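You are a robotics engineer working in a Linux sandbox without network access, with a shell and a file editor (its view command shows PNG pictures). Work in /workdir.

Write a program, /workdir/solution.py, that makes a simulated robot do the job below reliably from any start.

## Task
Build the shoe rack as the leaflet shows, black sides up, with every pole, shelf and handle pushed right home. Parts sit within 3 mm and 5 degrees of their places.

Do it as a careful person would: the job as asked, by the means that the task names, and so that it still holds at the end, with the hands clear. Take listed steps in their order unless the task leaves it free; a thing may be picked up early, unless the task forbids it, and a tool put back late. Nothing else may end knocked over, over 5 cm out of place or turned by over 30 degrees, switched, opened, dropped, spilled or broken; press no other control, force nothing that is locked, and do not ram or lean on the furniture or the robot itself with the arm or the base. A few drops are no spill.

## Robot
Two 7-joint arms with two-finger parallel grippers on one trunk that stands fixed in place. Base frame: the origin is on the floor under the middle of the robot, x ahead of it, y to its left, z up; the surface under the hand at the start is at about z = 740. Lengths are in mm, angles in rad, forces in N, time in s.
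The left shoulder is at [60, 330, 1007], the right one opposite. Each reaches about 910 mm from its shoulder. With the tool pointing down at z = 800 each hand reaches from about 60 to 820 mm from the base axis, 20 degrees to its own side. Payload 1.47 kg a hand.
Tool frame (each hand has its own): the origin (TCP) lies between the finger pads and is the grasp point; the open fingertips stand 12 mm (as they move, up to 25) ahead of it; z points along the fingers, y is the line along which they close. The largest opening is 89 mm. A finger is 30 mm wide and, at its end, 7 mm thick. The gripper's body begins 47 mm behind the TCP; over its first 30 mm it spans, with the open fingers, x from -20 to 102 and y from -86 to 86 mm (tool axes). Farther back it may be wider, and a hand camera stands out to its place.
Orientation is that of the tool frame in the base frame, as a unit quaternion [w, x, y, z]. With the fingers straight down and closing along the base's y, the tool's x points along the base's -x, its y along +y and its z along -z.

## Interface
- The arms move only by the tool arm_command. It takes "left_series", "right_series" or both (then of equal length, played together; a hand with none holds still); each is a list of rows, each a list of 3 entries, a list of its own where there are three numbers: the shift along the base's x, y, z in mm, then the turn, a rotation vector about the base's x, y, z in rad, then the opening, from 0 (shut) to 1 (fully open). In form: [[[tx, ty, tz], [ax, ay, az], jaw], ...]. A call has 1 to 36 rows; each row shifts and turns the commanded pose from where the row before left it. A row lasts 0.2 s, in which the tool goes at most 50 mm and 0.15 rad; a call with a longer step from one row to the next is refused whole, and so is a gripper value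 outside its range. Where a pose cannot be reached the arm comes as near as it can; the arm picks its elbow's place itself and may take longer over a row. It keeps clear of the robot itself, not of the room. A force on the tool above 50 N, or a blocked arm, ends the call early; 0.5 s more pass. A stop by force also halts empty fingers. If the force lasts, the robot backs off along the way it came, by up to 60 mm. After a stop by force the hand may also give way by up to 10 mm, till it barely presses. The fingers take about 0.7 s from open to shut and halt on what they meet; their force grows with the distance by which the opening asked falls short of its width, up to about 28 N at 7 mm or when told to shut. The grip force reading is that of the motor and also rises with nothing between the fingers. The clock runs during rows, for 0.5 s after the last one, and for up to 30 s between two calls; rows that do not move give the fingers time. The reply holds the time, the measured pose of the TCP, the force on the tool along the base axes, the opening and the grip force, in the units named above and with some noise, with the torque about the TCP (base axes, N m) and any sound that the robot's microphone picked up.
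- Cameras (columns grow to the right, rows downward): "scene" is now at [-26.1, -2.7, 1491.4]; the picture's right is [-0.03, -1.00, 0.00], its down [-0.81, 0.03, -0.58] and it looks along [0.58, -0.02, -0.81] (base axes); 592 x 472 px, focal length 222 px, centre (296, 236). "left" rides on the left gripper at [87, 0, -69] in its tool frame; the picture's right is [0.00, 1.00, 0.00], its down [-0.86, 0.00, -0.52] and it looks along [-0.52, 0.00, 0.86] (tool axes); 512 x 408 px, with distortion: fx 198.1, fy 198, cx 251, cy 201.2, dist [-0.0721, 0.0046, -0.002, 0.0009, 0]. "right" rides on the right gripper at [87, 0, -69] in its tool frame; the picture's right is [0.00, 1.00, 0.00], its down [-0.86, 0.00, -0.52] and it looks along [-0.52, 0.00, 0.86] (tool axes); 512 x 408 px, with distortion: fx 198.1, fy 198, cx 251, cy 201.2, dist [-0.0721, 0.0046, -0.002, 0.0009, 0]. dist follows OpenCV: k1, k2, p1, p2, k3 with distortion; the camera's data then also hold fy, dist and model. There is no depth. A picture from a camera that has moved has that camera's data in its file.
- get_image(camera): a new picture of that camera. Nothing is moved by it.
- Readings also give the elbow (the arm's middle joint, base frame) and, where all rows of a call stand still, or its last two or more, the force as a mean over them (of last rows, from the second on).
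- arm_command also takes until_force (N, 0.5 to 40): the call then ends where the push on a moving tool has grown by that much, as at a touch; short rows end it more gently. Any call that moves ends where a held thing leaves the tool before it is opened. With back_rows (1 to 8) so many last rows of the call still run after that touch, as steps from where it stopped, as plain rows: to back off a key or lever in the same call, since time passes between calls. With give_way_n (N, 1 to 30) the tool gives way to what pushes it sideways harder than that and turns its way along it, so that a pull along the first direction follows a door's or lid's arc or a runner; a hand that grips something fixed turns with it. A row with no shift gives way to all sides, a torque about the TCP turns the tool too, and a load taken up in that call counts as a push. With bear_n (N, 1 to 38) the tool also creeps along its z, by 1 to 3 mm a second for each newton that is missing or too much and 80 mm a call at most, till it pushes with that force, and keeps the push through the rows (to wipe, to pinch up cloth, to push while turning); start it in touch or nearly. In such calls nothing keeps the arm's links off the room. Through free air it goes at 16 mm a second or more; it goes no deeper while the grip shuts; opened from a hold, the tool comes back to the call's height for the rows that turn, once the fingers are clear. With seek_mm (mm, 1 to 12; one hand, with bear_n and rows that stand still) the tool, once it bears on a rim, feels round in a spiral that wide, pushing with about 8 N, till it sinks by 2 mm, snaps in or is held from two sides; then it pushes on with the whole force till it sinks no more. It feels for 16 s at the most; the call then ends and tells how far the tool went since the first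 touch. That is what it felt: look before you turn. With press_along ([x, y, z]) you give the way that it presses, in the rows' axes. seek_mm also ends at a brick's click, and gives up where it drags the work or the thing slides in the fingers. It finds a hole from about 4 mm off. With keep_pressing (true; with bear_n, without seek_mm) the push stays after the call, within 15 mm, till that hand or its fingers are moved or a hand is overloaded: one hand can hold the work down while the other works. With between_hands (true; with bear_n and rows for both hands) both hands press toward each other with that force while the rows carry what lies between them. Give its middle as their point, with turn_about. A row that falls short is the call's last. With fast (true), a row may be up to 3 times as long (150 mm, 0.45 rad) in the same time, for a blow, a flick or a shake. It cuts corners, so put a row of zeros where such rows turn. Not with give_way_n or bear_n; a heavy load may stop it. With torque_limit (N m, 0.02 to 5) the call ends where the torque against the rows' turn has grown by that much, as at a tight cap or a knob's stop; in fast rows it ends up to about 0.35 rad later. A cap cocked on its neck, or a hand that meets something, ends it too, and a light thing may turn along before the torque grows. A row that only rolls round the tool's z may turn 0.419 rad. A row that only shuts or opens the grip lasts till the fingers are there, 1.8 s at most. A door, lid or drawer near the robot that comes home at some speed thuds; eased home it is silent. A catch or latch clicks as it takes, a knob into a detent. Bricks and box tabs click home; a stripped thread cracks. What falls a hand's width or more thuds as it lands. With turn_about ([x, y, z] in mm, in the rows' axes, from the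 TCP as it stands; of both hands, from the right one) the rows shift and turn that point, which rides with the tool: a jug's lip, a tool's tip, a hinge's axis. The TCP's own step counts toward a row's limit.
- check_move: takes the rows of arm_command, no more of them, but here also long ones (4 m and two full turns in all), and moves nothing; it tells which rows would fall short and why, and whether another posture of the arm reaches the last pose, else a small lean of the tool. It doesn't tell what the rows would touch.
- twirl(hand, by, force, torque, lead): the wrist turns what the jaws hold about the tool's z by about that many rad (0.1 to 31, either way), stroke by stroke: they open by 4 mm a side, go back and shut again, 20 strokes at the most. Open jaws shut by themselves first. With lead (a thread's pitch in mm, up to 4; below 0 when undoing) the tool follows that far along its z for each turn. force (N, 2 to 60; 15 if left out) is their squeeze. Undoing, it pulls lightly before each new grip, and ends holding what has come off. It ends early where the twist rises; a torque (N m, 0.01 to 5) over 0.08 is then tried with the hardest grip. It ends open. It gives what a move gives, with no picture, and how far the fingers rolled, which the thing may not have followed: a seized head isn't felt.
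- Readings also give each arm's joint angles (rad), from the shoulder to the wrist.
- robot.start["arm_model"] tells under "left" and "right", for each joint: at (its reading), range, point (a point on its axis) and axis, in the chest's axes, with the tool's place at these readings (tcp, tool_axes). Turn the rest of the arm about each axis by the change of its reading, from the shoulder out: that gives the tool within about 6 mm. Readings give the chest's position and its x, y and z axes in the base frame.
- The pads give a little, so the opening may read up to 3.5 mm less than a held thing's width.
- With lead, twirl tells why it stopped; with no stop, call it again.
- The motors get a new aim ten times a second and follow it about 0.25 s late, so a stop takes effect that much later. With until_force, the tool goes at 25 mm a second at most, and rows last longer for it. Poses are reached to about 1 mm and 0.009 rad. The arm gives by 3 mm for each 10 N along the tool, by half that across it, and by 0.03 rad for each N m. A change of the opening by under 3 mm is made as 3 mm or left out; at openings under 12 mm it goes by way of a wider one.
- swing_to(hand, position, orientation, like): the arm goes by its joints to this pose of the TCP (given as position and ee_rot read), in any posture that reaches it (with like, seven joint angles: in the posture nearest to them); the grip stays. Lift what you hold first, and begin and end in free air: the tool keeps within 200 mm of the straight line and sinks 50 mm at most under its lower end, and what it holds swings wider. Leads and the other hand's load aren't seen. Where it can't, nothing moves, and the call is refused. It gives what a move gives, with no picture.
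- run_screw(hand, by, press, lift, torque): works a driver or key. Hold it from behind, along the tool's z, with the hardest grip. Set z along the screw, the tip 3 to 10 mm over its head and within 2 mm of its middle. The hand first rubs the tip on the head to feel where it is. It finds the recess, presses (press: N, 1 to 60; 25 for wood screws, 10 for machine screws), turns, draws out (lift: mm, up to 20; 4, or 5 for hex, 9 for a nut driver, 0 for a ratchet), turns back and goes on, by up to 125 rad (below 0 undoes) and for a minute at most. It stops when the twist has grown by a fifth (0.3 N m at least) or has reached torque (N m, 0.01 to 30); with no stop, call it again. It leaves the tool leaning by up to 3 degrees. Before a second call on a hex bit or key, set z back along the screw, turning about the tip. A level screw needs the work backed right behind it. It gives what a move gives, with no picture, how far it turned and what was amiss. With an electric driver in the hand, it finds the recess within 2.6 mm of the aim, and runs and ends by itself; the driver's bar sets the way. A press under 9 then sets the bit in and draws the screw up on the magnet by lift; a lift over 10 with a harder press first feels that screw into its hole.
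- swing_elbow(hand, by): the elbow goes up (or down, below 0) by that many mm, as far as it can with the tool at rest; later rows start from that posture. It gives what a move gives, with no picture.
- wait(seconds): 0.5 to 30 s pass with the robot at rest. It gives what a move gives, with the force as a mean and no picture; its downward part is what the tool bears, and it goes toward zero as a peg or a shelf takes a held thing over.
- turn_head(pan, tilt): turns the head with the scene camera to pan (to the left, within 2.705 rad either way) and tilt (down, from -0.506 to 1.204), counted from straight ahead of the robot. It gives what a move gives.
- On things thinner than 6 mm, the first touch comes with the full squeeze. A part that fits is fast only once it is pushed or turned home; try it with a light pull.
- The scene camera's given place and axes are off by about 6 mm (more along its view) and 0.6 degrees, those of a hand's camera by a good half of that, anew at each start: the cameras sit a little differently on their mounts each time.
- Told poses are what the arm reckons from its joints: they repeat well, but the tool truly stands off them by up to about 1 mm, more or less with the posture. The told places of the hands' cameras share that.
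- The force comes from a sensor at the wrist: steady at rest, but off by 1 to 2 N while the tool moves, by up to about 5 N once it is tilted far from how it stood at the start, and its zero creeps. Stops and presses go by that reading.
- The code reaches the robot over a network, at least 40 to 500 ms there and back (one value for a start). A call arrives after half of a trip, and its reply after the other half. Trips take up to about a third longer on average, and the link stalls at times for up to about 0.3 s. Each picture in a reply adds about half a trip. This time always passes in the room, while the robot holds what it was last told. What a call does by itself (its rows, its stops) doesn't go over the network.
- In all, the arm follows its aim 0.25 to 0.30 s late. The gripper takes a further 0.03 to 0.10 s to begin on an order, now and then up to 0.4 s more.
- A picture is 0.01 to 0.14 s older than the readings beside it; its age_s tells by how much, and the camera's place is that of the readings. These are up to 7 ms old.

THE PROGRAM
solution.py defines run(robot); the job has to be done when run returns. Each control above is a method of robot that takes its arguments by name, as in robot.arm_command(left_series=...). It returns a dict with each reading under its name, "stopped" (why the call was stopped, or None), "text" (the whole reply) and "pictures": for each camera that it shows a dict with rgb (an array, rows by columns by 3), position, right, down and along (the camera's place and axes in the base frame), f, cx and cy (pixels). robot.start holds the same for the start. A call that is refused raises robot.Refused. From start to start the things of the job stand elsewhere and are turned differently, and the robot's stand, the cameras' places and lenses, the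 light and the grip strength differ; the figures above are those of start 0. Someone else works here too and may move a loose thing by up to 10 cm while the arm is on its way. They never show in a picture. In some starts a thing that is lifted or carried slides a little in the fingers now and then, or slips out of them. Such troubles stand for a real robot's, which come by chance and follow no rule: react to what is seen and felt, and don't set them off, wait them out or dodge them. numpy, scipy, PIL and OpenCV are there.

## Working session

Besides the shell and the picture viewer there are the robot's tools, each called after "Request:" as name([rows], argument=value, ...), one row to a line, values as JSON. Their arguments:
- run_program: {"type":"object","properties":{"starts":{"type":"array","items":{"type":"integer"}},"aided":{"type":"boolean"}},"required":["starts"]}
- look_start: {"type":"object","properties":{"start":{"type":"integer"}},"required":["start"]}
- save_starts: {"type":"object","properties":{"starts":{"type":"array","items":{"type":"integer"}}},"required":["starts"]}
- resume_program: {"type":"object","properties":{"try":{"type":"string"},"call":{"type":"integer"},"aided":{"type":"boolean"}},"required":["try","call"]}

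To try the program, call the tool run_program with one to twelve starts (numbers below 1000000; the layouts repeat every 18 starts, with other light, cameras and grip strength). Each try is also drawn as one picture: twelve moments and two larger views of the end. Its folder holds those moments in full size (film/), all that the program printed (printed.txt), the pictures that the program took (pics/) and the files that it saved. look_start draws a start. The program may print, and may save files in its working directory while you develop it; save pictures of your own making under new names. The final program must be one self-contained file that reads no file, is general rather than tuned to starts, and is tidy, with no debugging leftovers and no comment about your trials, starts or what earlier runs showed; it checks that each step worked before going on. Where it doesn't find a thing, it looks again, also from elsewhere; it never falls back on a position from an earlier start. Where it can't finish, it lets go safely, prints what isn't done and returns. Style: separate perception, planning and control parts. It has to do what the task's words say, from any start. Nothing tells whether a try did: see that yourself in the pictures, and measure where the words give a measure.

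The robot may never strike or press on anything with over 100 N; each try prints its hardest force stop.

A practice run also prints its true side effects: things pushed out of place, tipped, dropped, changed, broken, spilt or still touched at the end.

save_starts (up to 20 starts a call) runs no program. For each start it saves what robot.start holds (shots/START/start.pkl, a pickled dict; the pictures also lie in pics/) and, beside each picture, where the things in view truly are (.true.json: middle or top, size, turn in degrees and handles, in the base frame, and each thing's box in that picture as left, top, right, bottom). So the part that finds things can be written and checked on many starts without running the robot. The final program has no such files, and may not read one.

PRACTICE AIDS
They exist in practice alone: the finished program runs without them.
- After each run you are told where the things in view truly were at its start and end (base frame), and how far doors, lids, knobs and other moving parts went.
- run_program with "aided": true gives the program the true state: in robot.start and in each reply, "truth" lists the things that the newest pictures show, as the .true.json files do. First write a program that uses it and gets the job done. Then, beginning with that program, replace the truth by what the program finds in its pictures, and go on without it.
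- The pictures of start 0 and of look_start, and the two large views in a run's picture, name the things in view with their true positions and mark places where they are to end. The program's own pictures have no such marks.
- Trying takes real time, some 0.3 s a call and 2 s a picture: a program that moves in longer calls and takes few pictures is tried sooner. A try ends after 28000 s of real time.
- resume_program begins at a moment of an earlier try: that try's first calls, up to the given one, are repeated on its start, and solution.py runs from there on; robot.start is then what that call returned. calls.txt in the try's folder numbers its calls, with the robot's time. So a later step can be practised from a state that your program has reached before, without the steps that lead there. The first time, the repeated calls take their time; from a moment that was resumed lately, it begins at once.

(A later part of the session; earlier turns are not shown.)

View /workdir/tmp/end072.png

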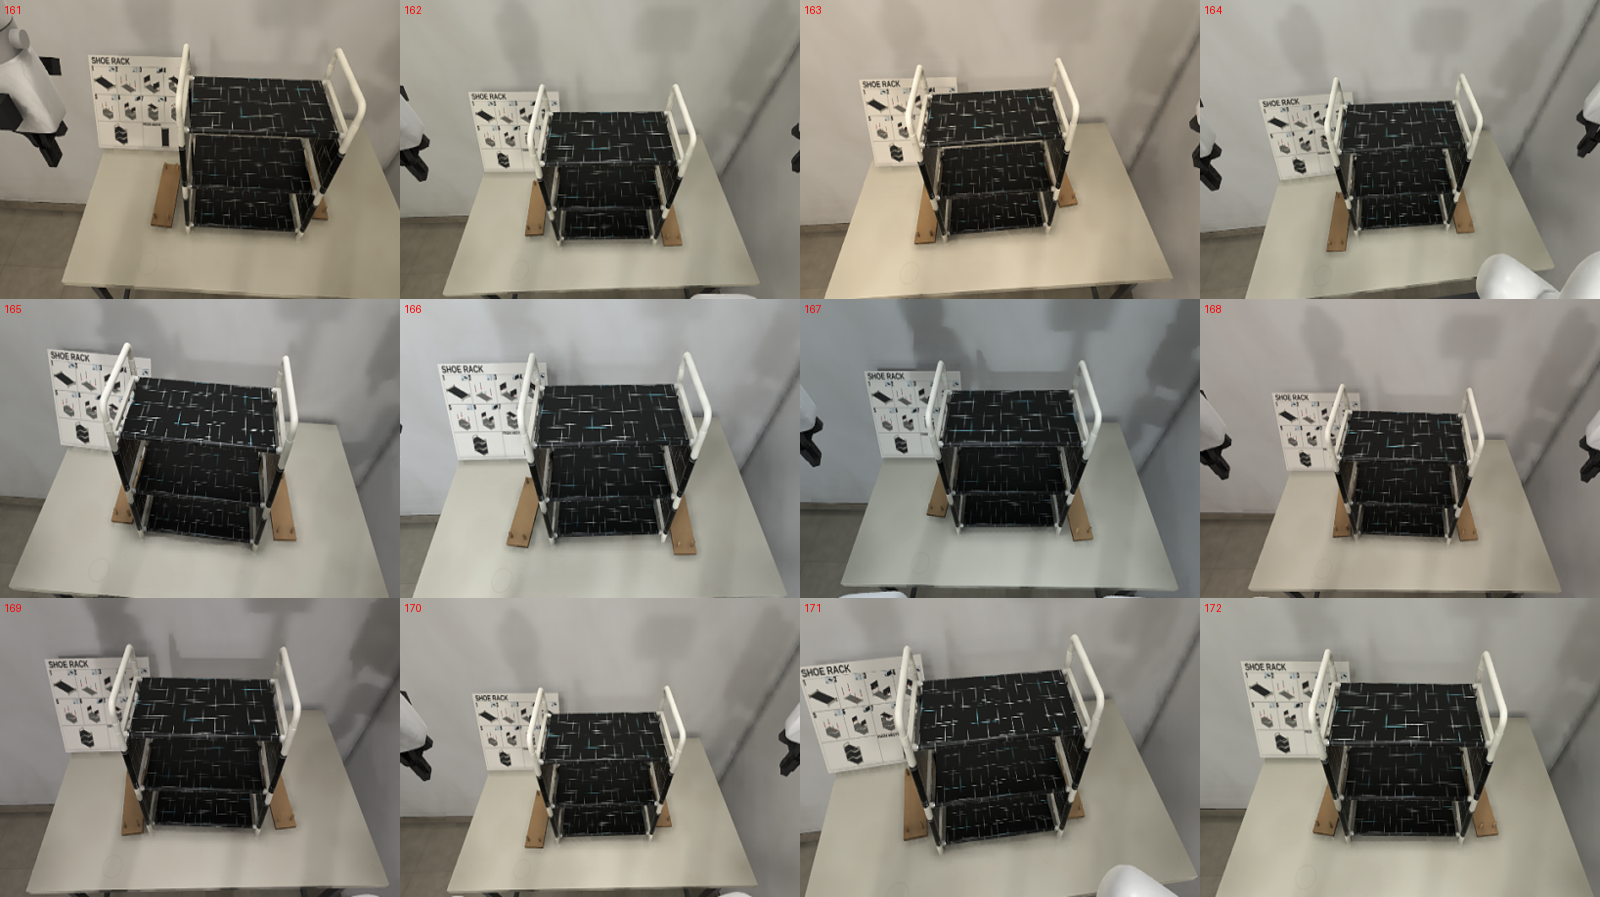

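Request:
run_program(starts=[173,174,175,176,177,178,1019,2044,30517,48213,500004,777781], aided=false)

```text
start 173: the program ran to its end; ended at 1257 s after 797 calls; force stops 0; side effects: none; picture: runs/073_start173/film.png
truly, at the start (base frame, mm): cloth shelf middle [474.0, -136.0, 763.0], turned -90.0 degrees; cloth shelf middle [481.0, 337.0, 763.0], turned -1.0 degrees; cloth shelf middle [504.0, -596.0, 763.0], turned 4.0 degrees; steel pole middle [683.0, 42.0, 825.0], turned -91.0 degrees; steel pole middle [685.0, -9.0, 825.0], turned -91.0 degrees; steel pole middle [682.0, -56.0, 825.0], turned -91.0 degrees; steel pole middle [681.0, -107.0, 825.0], turned -91.0 degrees; sleeved panel middle [552.0, 136.0, 812.0], turned -91.0 degrees; sleeved panel middle [522.0, -382.0, 812.0], turned -91.0 degrees; steel pole middle [680.0, -157.0, 825.0], turned -91.0 degrees; steel pole middle [682.0, -205.0, 825.0], turned -91.0 degrees; steel pole middle [682.0, -259.0, 825.0], turned -91.0 degrees; steel pole middle [681.0, -307.0, 825.0], turned -91.0 degrees; sleeved panel middle [553.0, 186.0, 812.0], turned -91.0 degrees; sleeved panel middle [522.0, -432.0, 812.0], turned -91.0 degrees; rack handle middle [282.0, 2.0, 748.0], turned -6.0 degrees
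truly, at the end (base frame, mm): cloth shelf middle [474.0, -138.0, 763.0], turned -90.0 degrees; cloth shelf middle [474.0, -138.0, 934.0], turned -90.0 degrees; cloth shelf middle [473.0, -138.0, 1105.0], turned 90.0 degrees; sleeved panel middle [474.0, 63.0, 846.0], turned -90.0 degrees; sleeved panel middle [474.0, -341.0, 846.0], turned -90.0 degrees; sleeved panel middle [473.0, 65.0, 1017.0], turned -90.0 degrees; sleeved panel middle [474.0, -340.0, 1017.0], turned -90.0 degrees; rack handle middle [473.0, 64.0, 1152.0], turned 90.0 degrees; rack handle middle [474.0, -341.0, 1151.0], turned -90.0 degrees
The shoe rack is built.

start 174: the program ran to its end; ended at 1171 s after 761 calls; force stops 0; side effects: none; picture: runs/073_start174/film.png
truly, at the start (base frame, mm): cloth shelf middle [498.0, 65.0, 763.0], turned -91.0 degrees; cloth shelf middle [472.0, 522.0, 763.0], turned 0.0 degrees; cloth shelf middle [562.0, -409.0, 763.0], turned -178.0 degrees; steel pole middle [717.0, 195.0, 825.0], turned -97.0 degrees; steel pole middle [713.0, 144.0, 825.0], turned -96.0 degrees; steel pole middle [706.0, 97.0, 825.0], turned -96.0 degrees; steel pole middle [700.0, 47.0, 825.0], turned -96.0 degrees; sleeved panel middle [483.0, 327.0, 812.0], turned -91.0 degrees; sleeved panel middle [510.0, -196.0, 812.0], turned -96.0 degrees; steel pole middle [694.0, -3.0, 825.0], turned -96.0 degrees; steel pole middle [692.0, -51.0, 825.0], turned -96.0 degrees; steel pole middle [687.0, -105.0, 825.0], turned -97.0 degrees; steel pole middle [681.0, -152.0, 825.0], turned -96.0 degrees; sleeved panel middle [484.0, 377.0, 812.0], turned -91.0 degrees; sleeved panel middle [505.0, -246.0, 812.0], turned -96.0 degrees; rack handle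 middle [294.0, 208.0, 748.0], turned -1.0 degrees
truly, at the end (base frame, mm): cloth shelf middle [497.0, 66.0, 763.0], turned -91.0 degrees; cloth shelf middle [497.0, 66.0, 934.0], turned -91.0 degrees; cloth shelf middle [496.0, 65.0, 1105.0], turned -91.0 degrees; sleeved panel middle [501.0, 268.0, 846.0], turned -91.0 degrees; sleeved panel middle [492.0, -137.0, 846.0], turned -91.0 degrees; steel pole middle [390.0, -135.0, 1019.0], turned -116.0 degrees; sleeved panel middle [501.0, 268.0, 1017.0], turned -91.0 degrees; sleeved panel middle [492.0, -136.0, 1017.0], turned -91.0 degrees; rack handle middle [501.0, 268.0, 1152.0], turned 89.0 degrees; rack handle middle [492.0, -137.0, 1151.0], turned -91.0 degrees
The shoe rack is built.

start 175: the program ran to its end; ended at 1312 s after 786 calls; force stops 0; side effects: none; picture: runs/073_start175/film.png
truly, at the start (base frame, mm): cloth shelf middle [510.0, -30.0, 763.0], turned -94.0 degrees; cloth shelf middle [441.0, 461.0, 763.0], turned 2.0 degrees; cloth shelf middle [454.0, -497.0, 763.0], turned 0.0 degrees; steel pole middle [676.0, 124.0, 825.0], turned -82.0 degrees; steel pole middle [686.0, 74.0, 825.0], turned -82.0 degrees; steel pole middle [690.0, 27.0, 825.0], turned -82.0 degrees; steel pole middle [696.0, -23.0, 825.0], turned -82.0 degrees; sleeved panel middle [487.0, 245.0, 812.0], turned -99.0 degrees; sleeved panel middle [612.0, -294.0, 812.0], turned -86.0 degrees; steel pole middle [703.0, -73.0, 825.0], turned -82.0 degrees; steel pole middle [712.0, -120.0, 825.0], turned -82.0 degrees; steel pole middle [721.0, -173.0, 825.0], turned -82.0 degrees; steel pole middle [727.0, -221.0, 825.0], turned -82.0 degrees; sleeved panel middle [494.0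, 294.0, 812.0], turned -99.0 degrees; sleeved panel middle [615.0, -344.0, 812.0], turned -86.0 degrees; rack handle middle [286.0, 122.0, 748.0], turned -9.0 degrees
truly, at the end (base frame, mm): cloth shelf middle [510.0, -31.0, 763.0], turned -93.0 degrees; cloth shelf middle [510.0, -31.0, 934.0], turned -94.0 degrees; cloth shelf middle [509.0, -32.0, 1105.0], turned 86.0 degrees; sleeved panel middle [523.0, 171.0, 846.0], turned -93.0 degrees; sleeved panel middle [498.0, -234.0, 846.0], turned -93.0 degrees; steel pole middle [396.0, -227.0, 1019.0], turned -129.0 degrees; sleeved panel middle [522.0, 170.0, 1017.0], turned -93.0 degrees; sleeved panel middle [498.0, -233.0, 1017.0], turned -93.0 degrees; rack handle middle [522.0, 170.0, 1152.0], turned 86.0 degrees; rack handle middle [497.0, -234.0, 1151.0], turned -94.0 degrees
right panel on shelf 1: the part slipped out of the right hand
The shoe rack is built.

start 176: the program ran to its end; ended at 1191 s after 765 calls; force stops 0; side effects: none; picture: runs/073_start176/film.png
truly, at the start (base frame, mm): cloth shelf middle [488.0, 80.0, 763.0], turned -98.0 degrees; cloth shelf middle [475.0, 555.0, 763.0], turned 0.0 degrees; cloth shelf middle [456.0, -394.0, 763.0], turned 4.0 degrees; steel pole middle [705.0, 162.0, 825.0], turned -94.0 degrees; steel pole middle [704.0, 112.0, 825.0], turned -94.0 degrees; steel pole middle [698.0, 65.0, 825.0], turned -94.0 degrees; steel pole middle [694.0, 14.0, 825.0], turned -94.0 degrees; sleeved panel middle [465.0, 359.0, 812.0], turned -92.0 degrees; sleeved panel middle [484.0, -181.0, 812.0], turned -92.0 degrees; steel pole middle [690.0, -36.0, 825.0], turned -94.0 degrees; steel pole middle [690.0, -84.0, 825.0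], turned -94.0 degrees; steel pole middle [687.0, -138.0, 825.0], turned -94.0 degrees; steel pole middle [683.0, -185.0, 825.0], turned -94.0 degrees; sleeved panel middle [468.0, 409.0, 812.0], turned -92.0 degrees; sleeved panel middle [483.0, -231.0, 812.0], turned -92.0 degrees; rack handle middle [279.0, 196.0, 748.0], turned 0.0 degrees
truly, at the end (base frame, mm): cloth shelf middle [489.0, 82.0, 763.0], turned -98.0 degrees; cloth shelf middle [489.0, 81.0, 934.0], turned -98.0 degrees; cloth shelf middle [488.0, 81.0, 1105.0], turned 82.0 degrees; sleeved panel middle [516.0, 282.0, 846.0], turned -98.0 degrees; sleeved panel middle [461.0, -119.0, 846.0], turned -98.0 degrees; steel pole middle [361.0, -106.0, 1019.0], turned -124.0 degrees; sleeved panel middle [516.0, 282.0, 1017.0], turned -98.0 degrees; sleeved panel middle [461.0, -118.0, 1017.0], turned -97.0 degrees; rack handle middle [515.0, 282.0, 1152.0], turned 82.0 degrees; rack handle middle [461.0, -119.0, 1151.0], turned -98.0 degrees
The shoe rack is built.

start 177: the program ran to its end; ended at 1551 s after 798 calls; force stops 0; side effects: none; picture: runs/073_start177/film.png
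truly, at the start (base frame, mm): cloth shelf middle [467.0, 98.0, 763.0], turned -91.0 degrees; cloth shelf middle [446.0, 572.0, 763.0], turned 1.0 degrees; cloth shelf middle [556.0, -379.0, 763.0], turned -1.0 degrees; steel pole middle [692.0, 140.0, 825.0], turned -94.0 degrees; steel pole middle [690.0, 90.0, 825.0], turned -94.0 degrees; steel pole middle [684.0, 43.0, 825.0], turned -94.0 degrees; steel pole middle [681.0, -8.0, 825.0], turned -94.0 degrees; sleeved panel middle [514.0, 358.0, 812.0], turned -88.0 degrees; sleeved panel middle [500.0, -185.0, 812.0], turned -90.0 degrees; steel pole middle [677.0, -58.0, 825.0], turned -94.0 degrees; steel pole middle [676.0, -106.0, 825.0], turned -94.0 degrees; steel pole middle [673.0, -160.0, 825.0], turned -95.0 degrees; steel pole middle [669.0, -208.0, 825.0], turned -94.0 degrees; sleeved panel middle [512.0, 408.0, 812.0], turned -88.0 degrees; sleeved panel middle [500.0, -235.0, 812.0], turned -90.0 degrees; rack handle middle [270.0, 186.0, 748.0], turned 1.0 degrees
truly, at the end (base frame, mm): cloth shelf middle [468.0, 95.0, 763.0], turned -91.0 degrees; cloth shelf middle [468.0, 95.0, 934.0], turned -91.0 degrees; cloth shelf middle [468.0, 95.0, 1105.0], turned 89.0 degrees; sleeved panel middle [472.0, 297.0, 846.0], turned -91.0 degrees; sleeved panel middle [465.0, -109.0, 846.0], turned -91.0 degrees; steel pole middle [363.0, -106.0, 1019.0], turned -124.0 degrees; sleeved panel middle [471.0, 298.0, 1017.0], turned -91.0 degrees; sleeved panel middle [466.0, -107.0, 1017.0], turned -91.0 degrees; rack handle middle [471.0, 297.0, 1152.0], turned 89.0 degrees; rack handle middle [465.0, -108.0, 1151.0], turned -91.0 degrees
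shelf 3: the part slipped out of the right hand
The shoe rack is built.

start 178: the program ran to its end; ended at 1147 s after 770 calls; force stops 0; side effects: none; picture: runs/073_start178/film.png
truly, at the start (base frame, mm): cloth shelf middle [480.0, -20.0, 763.0], turned -90.0 degrees; cloth shelf middle [481.0, 435.0, 763.0], turned 1.0 degrees; cloth shelf middle [529.0, -478.0, 763.0], turned 0.0 degrees; steel pole middle [666.0, 167.0, 825.0], turned -87.0 degrees; steel pole middle [671.0, 117.0, 825.0], turned -87.0 degrees; steel pole middle [670.0, 70.0, 825.0], turned -87.0 degrees; steel pole middle [673.0, 19.0, 825.0], turned -87.0 degrees; sleeved panel middle [504.0, 231.0, 812.0], turned -87.0 degrees; sleeved panel middle [492.0, -270.0, 812.0], turned -89.0 degrees; steel pole middle [675.0, -31.0, 825.0], turned -87.0 degrees; steel pole middle [680.0, -79.0, 825.0], turned -87.0 degrees; steel pole middle [683.0, -133.0, 825.0], turned -88.0 degrees; steel pole middle [685.0, -181.0, 825.0], turned -87.0 degrees; sleeved panel middle [502.0, 281.0, 812.0], turned -87.0 degrees; sleeved panel middle [493.0, -320.0, 812.0], turned -89.0 degrees; rack handle middle [307.0, 171.0, 748.0], turned 3.0 degrees
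truly, at the end (base frame, mm): cloth shelf middle [481.0, -21.0, 763.0], turned -90.0 degrees; cloth shelf middle [481.0, -21.0, 934.0], turned -90.0 degrees; cloth shelf middle [480.0, -21.0, 1105.0], turned 90.0 degrees; sleeved panel middle [481.0, 182.0, 846.0], turned -90.0 degrees; sleeved panel middle [479.0, -223.0, 846.0], turned -90.0 degrees; steel pole middle [377.0, -222.0, 1019.0], turned -136.0 degrees; sleeved panel middle [482.0, 181.0, 1017.0], turned -90.0 degrees; sleeved panel middle [479.0, -222.0, 1017.0], turned -90.0 degrees; rack handle middle [482.0, 182.0, 1152.0], turned 90.0 degrees; rack handle middle [479.0, -223.0, 1151.0], turned -90.0 degrees
The shoe rack is built.

start 1019: the program ran to its end; ended at 1367 s after 796 calls; force stops 0; side effects: none; picture: runs/073_start1019/film.png
truly, at the start (base frame, mm): cloth shelf middle [474.0, -136.0, 763.0], turned -90.0 degrees; cloth shelf middle [481.0, 337.0, 763.0], turned -1.0 degrees; cloth shelf middle [504.0, -596.0, 763.0], turned 4.0 degrees; steel pole middle [683.0, 42.0, 825.0], turned -91.0 degrees; steel pole middle [685.0, -9.0, 825.0], turned -91.0 degrees; steel pole middle [682.0, -56.0, 825.0], turned -91.0 degrees; steel pole middle [681.0, -107.0, 825.0], turned -91.0 degrees; sleeved panel middle [552.0, 136.0, 812.0], turned -91.0 degrees; sleeved panel middle [522.0, -382.0, 812.0], turned -91.0 degrees; steel pole middle [680.0, -157.0, 825.0], turned -91.0 degrees; steel pole middle [682.0, -205.0, 825.0], turned -91.0 degrees; steel pole middle [682.0, -259.0, 825.0], turned -91.0 degrees; steel pole middle [681.0, -307.0, 825.0], turned -91.0 degrees; sleeved panel middle [553.0, 186.0, 812.0], turned -91.0 degrees; sleeved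 panel middle [522.0, -432.0, 812.0], turned -91.0 degrees; rack handle middle [282.0, 2.0, 748.0], turned -6.0 degrees
truly, at the end (base frame, mm): cloth shelf middle [472.0, -138.0, 763.0], turned -90.0 degrees; cloth shelf middle [472.0, -138.0, 934.0], turned -90.0 degrees; cloth shelf middle [472.0, -138.0, 1105.0], turned 90.0 degrees; sleeved panel middle [473.0, 64.0, 846.0], turned -90.0 degrees; sleeved panel middle [472.0, -341.0, 846.0], turned -90.0 degrees; sleeved panel middle [472.0, 66.0, 1017.0], turned -90.0 degrees; sleeved panel middle [472.0, -342.0, 1017.0], turned -90.0 degrees; rack handle middle [472.0, 65.0, 1152.0], turned 90.0 degrees; rack handle middle [472.0, -340.0, 1151.0], turned -90.0 degrees
The shoe rack is built.

start 2044: the program ran to its end; ended at 1192 s after 760 calls; force stops 0; side effects: none; picture: runs/073_start2044/film.png
truly, at the start (base frame, mm): cloth shelf middle [480.0, -20.0, 763.0], turned -90.0 degrees; cloth shelf middle [446.0, 461.0, 763.0], turned -3.0 degrees; cloth shelf middle [549.0, -495.0, 763.0], turned 0.0 degrees; steel pole middle [695.0, 138.0, 825.0], turned -97.0 degrees; steel pole middle [691.0, 88.0, 825.0], turned -97.0 degrees; steel pole middle [683.0, 41.0, 825.0], turned -97.0 degrees; steel pole middle [677.0, -9.0, 825.0], turned -97.0 degrees; sleeved panel middle [524.0, 239.0, 812.0], turned -97.0 degrees; sleeved panel middle [523.0, -288.0, 812.0], turned -85.0 degrees; steel pole middle [671.0, -59.0, 825.0], turned -97.0 degrees; steel pole middle [668.0, -107.0, 825.0], turned -97.0 degrees; steel pole middle [663.0, -161.0, 825.0], turned -97.0 degrees; steel pole middle [657.0, -208.0, 825.0], turned -97.0 degrees; sleeved panel middle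 [530.0, 289.0, 812.0], turned -97.0 degrees; sleeved panel middle [527.0, -337.0, 812.0], turned -85.0 degrees; rack handle middle [299.0, 176.0, 748.0], turned -9.0 degrees
truly, at the end (base frame, mm): cloth shelf middle [482.0, -21.0, 763.0], turned -90.0 degrees; cloth shelf middle [481.0, -21.0, 934.0], turned -90.0 degrees; cloth shelf middle [481.0, -21.0, 1105.0], turned 90.0 degrees; sleeved panel middle [482.0, 181.0, 846.0], turned -90.0 degrees; sleeved panel middle [480.0, -224.0, 846.0], turned -90.0 degrees; steel pole middle [379.0, -223.0, 1019.0], turned -125.0 degrees; sleeved panel middle [483.0, 182.0, 1017.0], turned -91.0 degrees; sleeved panel middle [481.0, -224.0, 1017.0], turned -90.0 degrees; rack handle middle [482.0, 182.0, 1152.0], turned 90.0 degrees; rack handle middle [480.0, -223.0, 1151.0], turned -90.0 degrees
The shoe rack is built.

start 30517: the program ran to its end; ended at 1156 s after 761 calls; force stops 0; side effects: none; picture: runs/073_start30517/film.png
truly, at the start (base frame, mm): cloth shelf middle [477.0, -14.0, 763.0], turned -93.0 degrees; cloth shelf middle [475.0, 455.0, 763.0], turned 0.0 degrees; cloth shelf middle [486.0, -493.0, 763.0], turned 0.0 degrees; steel pole middle [647.0, 117.0, 825.0], turned -71.0 degrees; steel pole middle [665.0, 70.0, 825.0], turned -71.0 degrees; steel pole middle [678.0, 25.0, 825.0], turned -71.0 degrees; steel pole middle [695.0, -23.0, 825.0], turned -71.0 degrees; sleeved panel middle [500.0, 247.0, 812.0], turned -85.0 degrees; sleeved panel middle [507.0, -289.0, 812.0], turned -85.0 degrees; steel pole middle [711.0, -70.0, 825.0], turned -71.0 degrees; steel pole middle [729.0, -115.0, 825.0], turned -71.0 degrees; steel pole middle [748.0,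 -166.0, 825.0], turned -71.0 degrees; steel pole middle [763.0, -211.0, 825.0], turned -71.0 degrees; sleeved panel middle [496.0, 296.0, 812.0], turned -85.0 degrees; sleeved panel middle [512.0, -339.0, 812.0], turned -85.0 degrees; rack handle middle [267.0, 124.0, 748.0], turned 0.0 degrees
truly, at the end (base frame, mm): cloth shelf middle [480.0, -16.0, 763.0], turned -93.0 degrees; cloth shelf middle [480.0, -16.0, 934.0], turned -93.0 degrees; cloth shelf middle [479.0, -16.0, 1105.0], turned 87.0 degrees; sleeved panel middle [491.0, 186.0, 846.0], turned -93.0 degrees; sleeved panel middle [470.0, -219.0, 846.0], turned -93.0 degrees; sleeved panel middle [490.0, 185.0, 1017.0], turned -93.0 degrees; sleeved panel middle [468.0, -217.0, 1017.0], turned -93.0 degrees; rack handle middle [490.0, 186.0, 1152.0], turned 87.0 degrees; rack handle middle [469.0, -218.0, 1151.0], turned -93.0 degrees
The shoe rack is built.

start 48213: the program ran to its end; ended at 1180 s after 768 calls; force stops 0; side effects: none; picture: runs/073_start48213/film.png
truly, at the start (base frame, mm): cloth shelf middle [480.0, -70.0, 763.0], turned -90.0 degrees; cloth shelf middle [475.0, 405.0, 763.0], turned 0.0 degrees; cloth shelf middle [462.0, -534.0, 763.0], turned 7.0 degrees; steel pole middle [665.0, 95.0, 825.0], turned -93.0 degrees; steel pole middle [665.0, 44.0, 825.0], turned -93.0 degrees; steel pole middle [660.0, -3.0, 825.0], turned -93.0 degrees; steel pole middle [657.0, -54.0, 825.0], turned -93.0 degrees; sleeved panel middle [555.0, 204.0, 812.0], turned -86.0 degrees; sleeved panel middle [552.0, -315.0, 812.0], turned -91.0 degrees; steel pole middle [655.0, -104.0, 825.0], turned -93.0 degrees; steel pole middle [655.0, -152.0,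 825.0], turned -93.0 degrees; steel pole middle [653.0, -206.0, 825.0], turned -93.0 degrees; steel pole middle [650.0, -254.0, 825.0], turned -93.0 degrees; sleeved panel middle [552.0, 254.0, 812.0], turned -86.0 degrees; sleeved panel middle [551.0, -365.0, 812.0], turned -91.0 degrees; rack handle middle [292.0, 93.0, 748.0], turned -6.0 degrees
truly, at the end (base frame, mm): cloth shelf middle [480.0, -71.0, 763.0], turned -89.0 degrees; cloth shelf middle [480.0, -71.0, 934.0], turned -89.0 degrees; cloth shelf middle [480.0, -71.0, 1105.0], turned 90.0 degrees; sleeved panel middle [479.0, 132.0, 846.0], turned -90.0 degrees; sleeved panel middle [482.0, -274.0, 846.0], turned -89.0 degrees; sleeved panel middle [477.0, 131.0, 1017.0], turned -89.0 degrees; sleeved panel middle [481.0, -273.0, 1017.0], turned -89.0 degrees; rack handle middle [478.0, 131.0, 1152.0], turned 90.0 degrees; rack handle middle [482.0, -274.0, 1151.0], turned -90.0 degrees
The shoe rack is built.

start 500004: the program ran to its end; ended at 1201 s after 775 calls; force stops 0; side effects: none; picture: runs/073_start500004/film.png
truly, at the start (base frame, mm): cloth shelf middle [461.0, -37.0, 763.0], turned -90.0 degrees; cloth shelf middle [470.0, 460.0, 763.0], turned 1.0 degrees; cloth shelf middle [473.0, -503.0, 763.0], turned -1.0 degrees; steel pole middle [667.0, 102.0, 825.0], turned -86.0 degrees; steel pole middle [674.0, 52.0, 825.0], turned -86.0 degrees; steel pole middle [675.0, 5.0, 825.0], turned -86.0 degrees; steel pole middle [679.0, -46.0, 825.0], turned -86.0 degrees; sleeved panel middle [525.0, 258.0, 812.0], turned -88.0 degrees; sleeved panel middle [470.0, -299.0, 812.0], turned -90.0 degrees; steel pole middle [683.0, -96.0, 825.0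], turned -86.0 degrees; steel pole middle [689.0, -144.0, 825.0], turned -86.0 degrees; steel pole middle [694.0, -197.0, 825.0], turned -86.0 degrees; steel pole middle [698.0, -245.0, 825.0], turned -86.0 degrees; sleeved panel middle [524.0, 308.0, 812.0], turned -88.0 degrees; sleeved panel middle [470.0, -349.0, 812.0], turned -90.0 degrees; rack handle middle [279.0, 130.0, 748.0], turned -1.0 degrees
truly, at the end (base frame, mm): cloth shelf middle [460.0, -39.0, 763.0], turned -90.0 degrees; cloth shelf middle [460.0, -39.0, 934.0], turned -90.0 degrees; cloth shelf middle [459.0, -39.0, 1105.0], turned 90.0 degrees; sleeved panel middle [462.0, 163.0, 846.0], turned -90.0 degrees; sleeved panel middle [458.0, -242.0, 846.0], turned -90.0 degrees; sleeved panel middle [461.0, 163.0, 1017.0], turned -90.0 degrees; sleeved panel middle [458.0, -241.0, 1017.0], turned -90.0 degrees; rack handle middle [461.0, 163.0, 1152.0], turned 90.0 degrees; rack handle middle [457.0, -242.0, 1151.0], turned -90.0 degrees
right panel on shelf 2: the part slipped out of the right hand
The shoe rack is built.

start 777781: the program ran to its end; ended at 1120 s after 782 calls; force stops 0; side effects: none; picture: runs/073_start777781/film.png
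truly, at the start (base frame, mm): cloth shelf middle [529.0, -8.0, 763.0], turned -88.0 degrees; cloth shelf middle [494.0, 447.0, 763.0], turned 0.0 degrees; cloth shelf middle [534.0, -512.0, 763.0], turned 0.0 degrees; steel pole middle [695.0, 181.0, 825.0], turned -92.0 degrees; steel pole middle [696.0, 131.0, 825.0], turned -92.0 degrees; steel pole middle [692.0, 83.0, 825.0], turned -92.0 degrees; steel pole middle [690.0, 33.0, 825.0], turned -92.0 degrees; sleeved panel middle [543.0, 250.0, 812.0], turned -90.0 degrees; sleeved panel middle [654.0, -283.0, 812.0], turned -83.0 degrees; steel pole middle [689.0, -17.0, 825.0], turned -92.0 degrees; steel pole middle [690.0, -65.0, 825.0], turned -92.0 degrees; steel pole middle [689.0, -119.0, 825.0], turned -92.0 degrees; steel pole middle [687.0, -167.0, 825.0], turned -92.0 degrees; sleeved panel middle [543.0, 300.0, 812.0], turned -90.0 degrees; sleeved panel middle [660.0, -333.0, 812.0], turned -83.0 degrees; rack handle middle [346.0, 129.0, 748.0], turned 3.0 degrees
truly, at the end (base frame, mm): cloth shelf middle [528.0, -9.0, 763.0], turned -88.0 degrees; cloth shelf middle [527.0, -9.0, 934.0], turned -88.0 degrees; cloth shelf middle [527.0, -9.0, 1105.0], turned 92.0 degrees; sleeved panel middle [520.0, 193.0, 846.0], turned -88.0 degrees; sleeved panel middle [534.0, -212.0, 846.0], turned -88.0 degrees; steel pole middle [432.0, -215.0, 1019.0], turned -94.0 degrees; sleeved panel middle [520.0, 193.0, 1017.0], turned -89.0 degrees; sleeved panel middle [535.0, -211.0, 1017.0], turned -88.0 degrees; rack handle middle [520.0, 193.0, 1152.0], turned 92.0 degrees; rack handle middle [534.0, -212.0, 1151.0], turned -88.0 degrees
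The shoe rack is built.
```

```bash
cd /workdir && cmp solution.py runs/073_start173/solution.py && cmp solution.py runs/072_start161/solution.py && echo same && python3 - <<'E'
from PIL import Image, ImageDraw
import glob, numpy as np
S=[173,174,175,176,177,178,1019,2044,30517,48213,500004,777781]
M=Image.new('RGB',(1600,897))
for i,s in enumerate(S):
    f=sorted(glob.glob(f'runs/073_start{s}/film/11_*.png'))[0]
    im=Image.open(f).convert('RGB'); w,h=im.size
    im=im.crop((int(w*.18),int(h*.08),int(w*.82),int(h*.68))).resize((400,299))
    ImageDraw.Draw(im).text((4,4),str(s),fill=(255,0,0)); M.paste(im,((i%4)*400,(i//4)*299))
M.save('tmp/end073.png')
D={173:((474,-138),[(474,-138),(473,-138)],[(474,63),(474,-341),(473,65),(474,-340),(473,64),(474,-341)]),
174:((497,66),[(497,66),(496,65)],[(501,268),(492,-137),(501,268),(492,-136),(501,268),(492,-137)]),
175:((510,-31),[(510,-31),(509,-32)],[(523,171),(498,-234),(522,170),(498,-233),(522,170),(497,-234)]),
176:((489,82),[(489,81),(488,81)],[(516,282),(461,-119),(516,282),(461,-118),(515,282),(461,-119)]),
177:((468,95),[(468,95),(468,95)],[(472,297),(465,-109),(471,298),(466,-107),(471,297),(465,-108)]),
178:((481,-21),[(481,-21),(480,-21)],[(481,182),(479,-223),(482,181),(479,-222),(482,182),(479,-223)]),
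1019:((472,-138),[(472,-138),(472,-138)],[(473,64),(472,-341),(472,66),(472,-342),(472,65),(472,-340)]),
2044:((482,-21),[(481,-21),(481,-21)],[(482,181),(480,-224),(483,182),(481,-224),(482,182),(480,-223)]),
30517:((480,-16),[(480,-16),(479,-16)],[(491,186),(470,-219),(490,185),(468,-217),(490,186),(469,-218)]),
48213:((480,-71),[(480,-71),(480,-71)],[(479,132),(482,-274),(477,131),(481,-273),(478,131),(482,-274)]),
500004:((460,-39),[(460,-39),(459,-39)],[(462,163),(458,-242),(461,163),(458,-241),(461,163),(457,-242)]),
777781:((528,-9),[(527,-9),(527,-9)],[(520,193),(534,-212),(520,193),(535,-211),(520,193),(534,-212)])}
for s,(b,sh,p) in D.items():
    p=np.array(p,float); c=np.array(b,float)
    d=(p[0::2]-p[1::2]).mean(0); d/=np.linalg.norm(d)
    nom=np.array([c+d*202.5,c-d*202.5]*3)
    print(s,'shelves',np.round(np.linalg.norm(np.array(sh)-c,axis=1),1),'panels,handles',np.round(np.linalg.norm(p-nom,axis=1),1))
E
grep -H -v "is built" runs/07[23]_*/printed.txt; grep -il -E "thud" runs/07[23]_*/*.txt
```

```text
same
173 shelves [0. 1.] panels,handles [1.5 0.6 0.8 0.6 0.8 0.6]
174 shelves [0.  1.4] panels,handles [0.7 0.7 0.7 0.7 0.7 0.7]
175 shelves [0.  1.4] panels,handles [0.7 0.9 1.2 0.4 1.2 1.1]
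176 shelves [1.  1.4] panels,handles [0.7 0.7 0.7 0.9 1.5 0.7]
177 shelves [0. 0.] panels,handles [1.1 1.5 0.5 1.1 0.5 0.5]
178 shelves [0. 1.] panels,handles [1.4 0.8 0.6 1.6 0.6 0.8]
1019 shelves [0. 0.] panels,handles [1.  0.5 1.5 1.5 0.5 0.5]
2044 shelves [1. 1.] panels,handles [1.1 1.1 0.5 0.5 1.1 1.1]
30517 shelves [0. 1.] panels,handles [0.4 1.  1.4 1.8 0.7 0.4]
48213 shelves [0. 0.] panels,handles [1.  0.5 1.3 1.  0.5 0.5]
500004 shelves [0. 1.] panels,handles [0.5 0.5 1.  0.5 1.  1.3]
777781 shelves [1. 1.] panels,handles [0.9 1.3 0.9 0.4 0.9 1.3]
runs/072_start162/printed.txt:shelf 2: the part slipped out of the left hand
runs/072_start169/printed.txt:right panel on shelf 1: the part slipped out of the right hand
runs/072_start169/printed.txt:left panel on shelf 2: the part slipped out of the left hand
runs/073_start175/printed.txt:right panel on shelf 1: the part slipped out of the right hand
runs/073_start177/printed.txt:shelf 3: the part slipped out of the right hand
runs/073_start500004/printed.txt:right panel on shelf 2: the part slipped out of the right hand
```

View /workdir/tmp/end073.png

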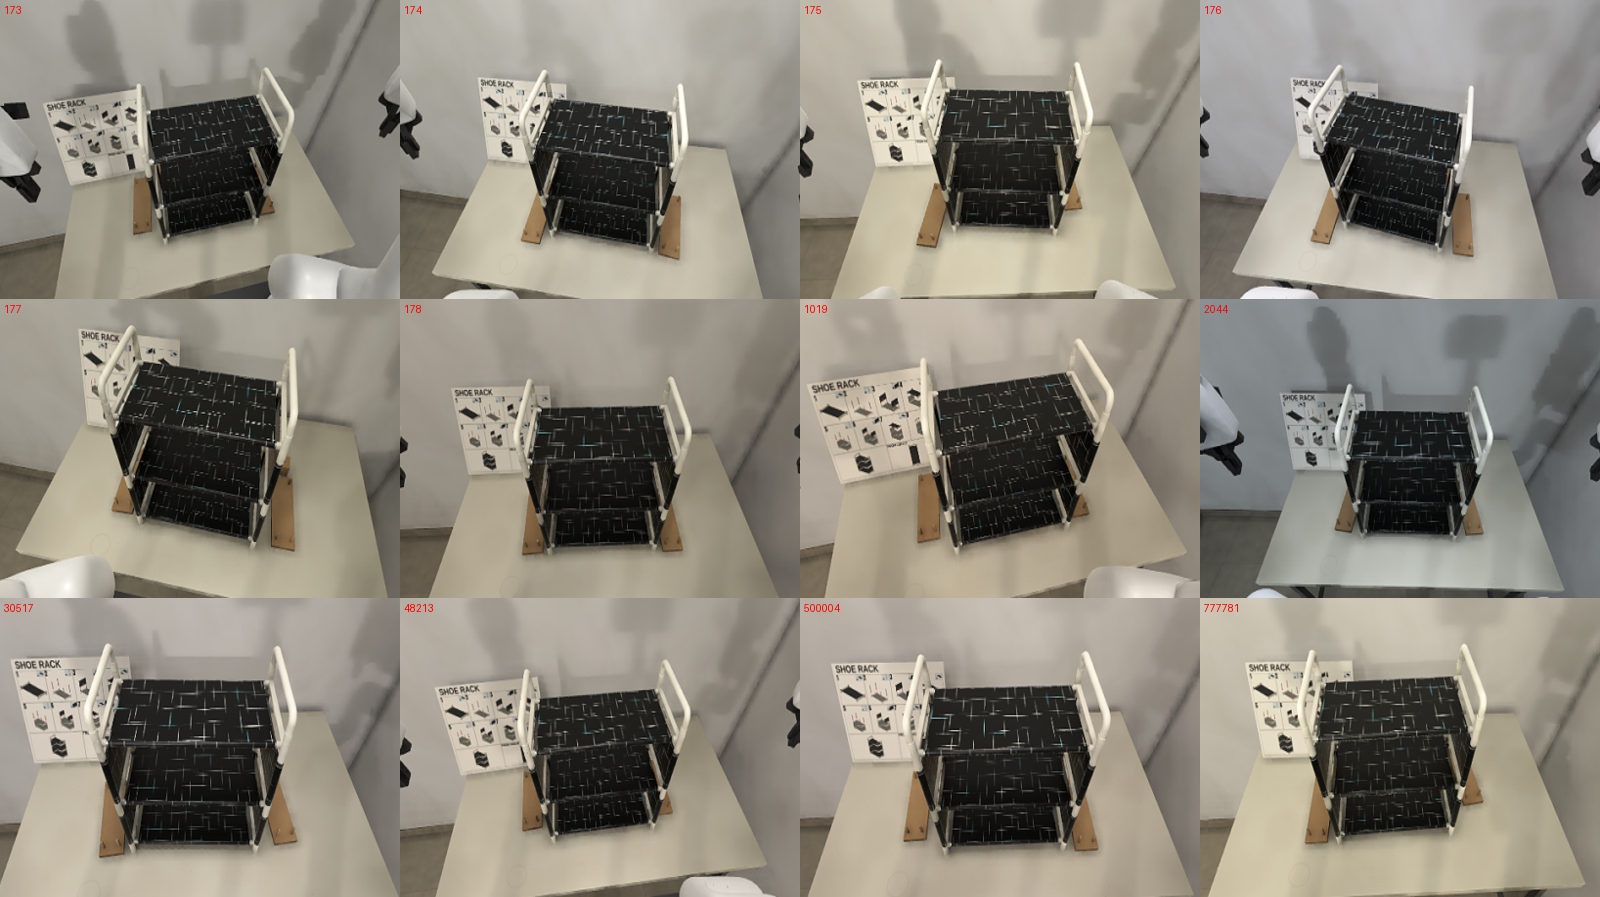

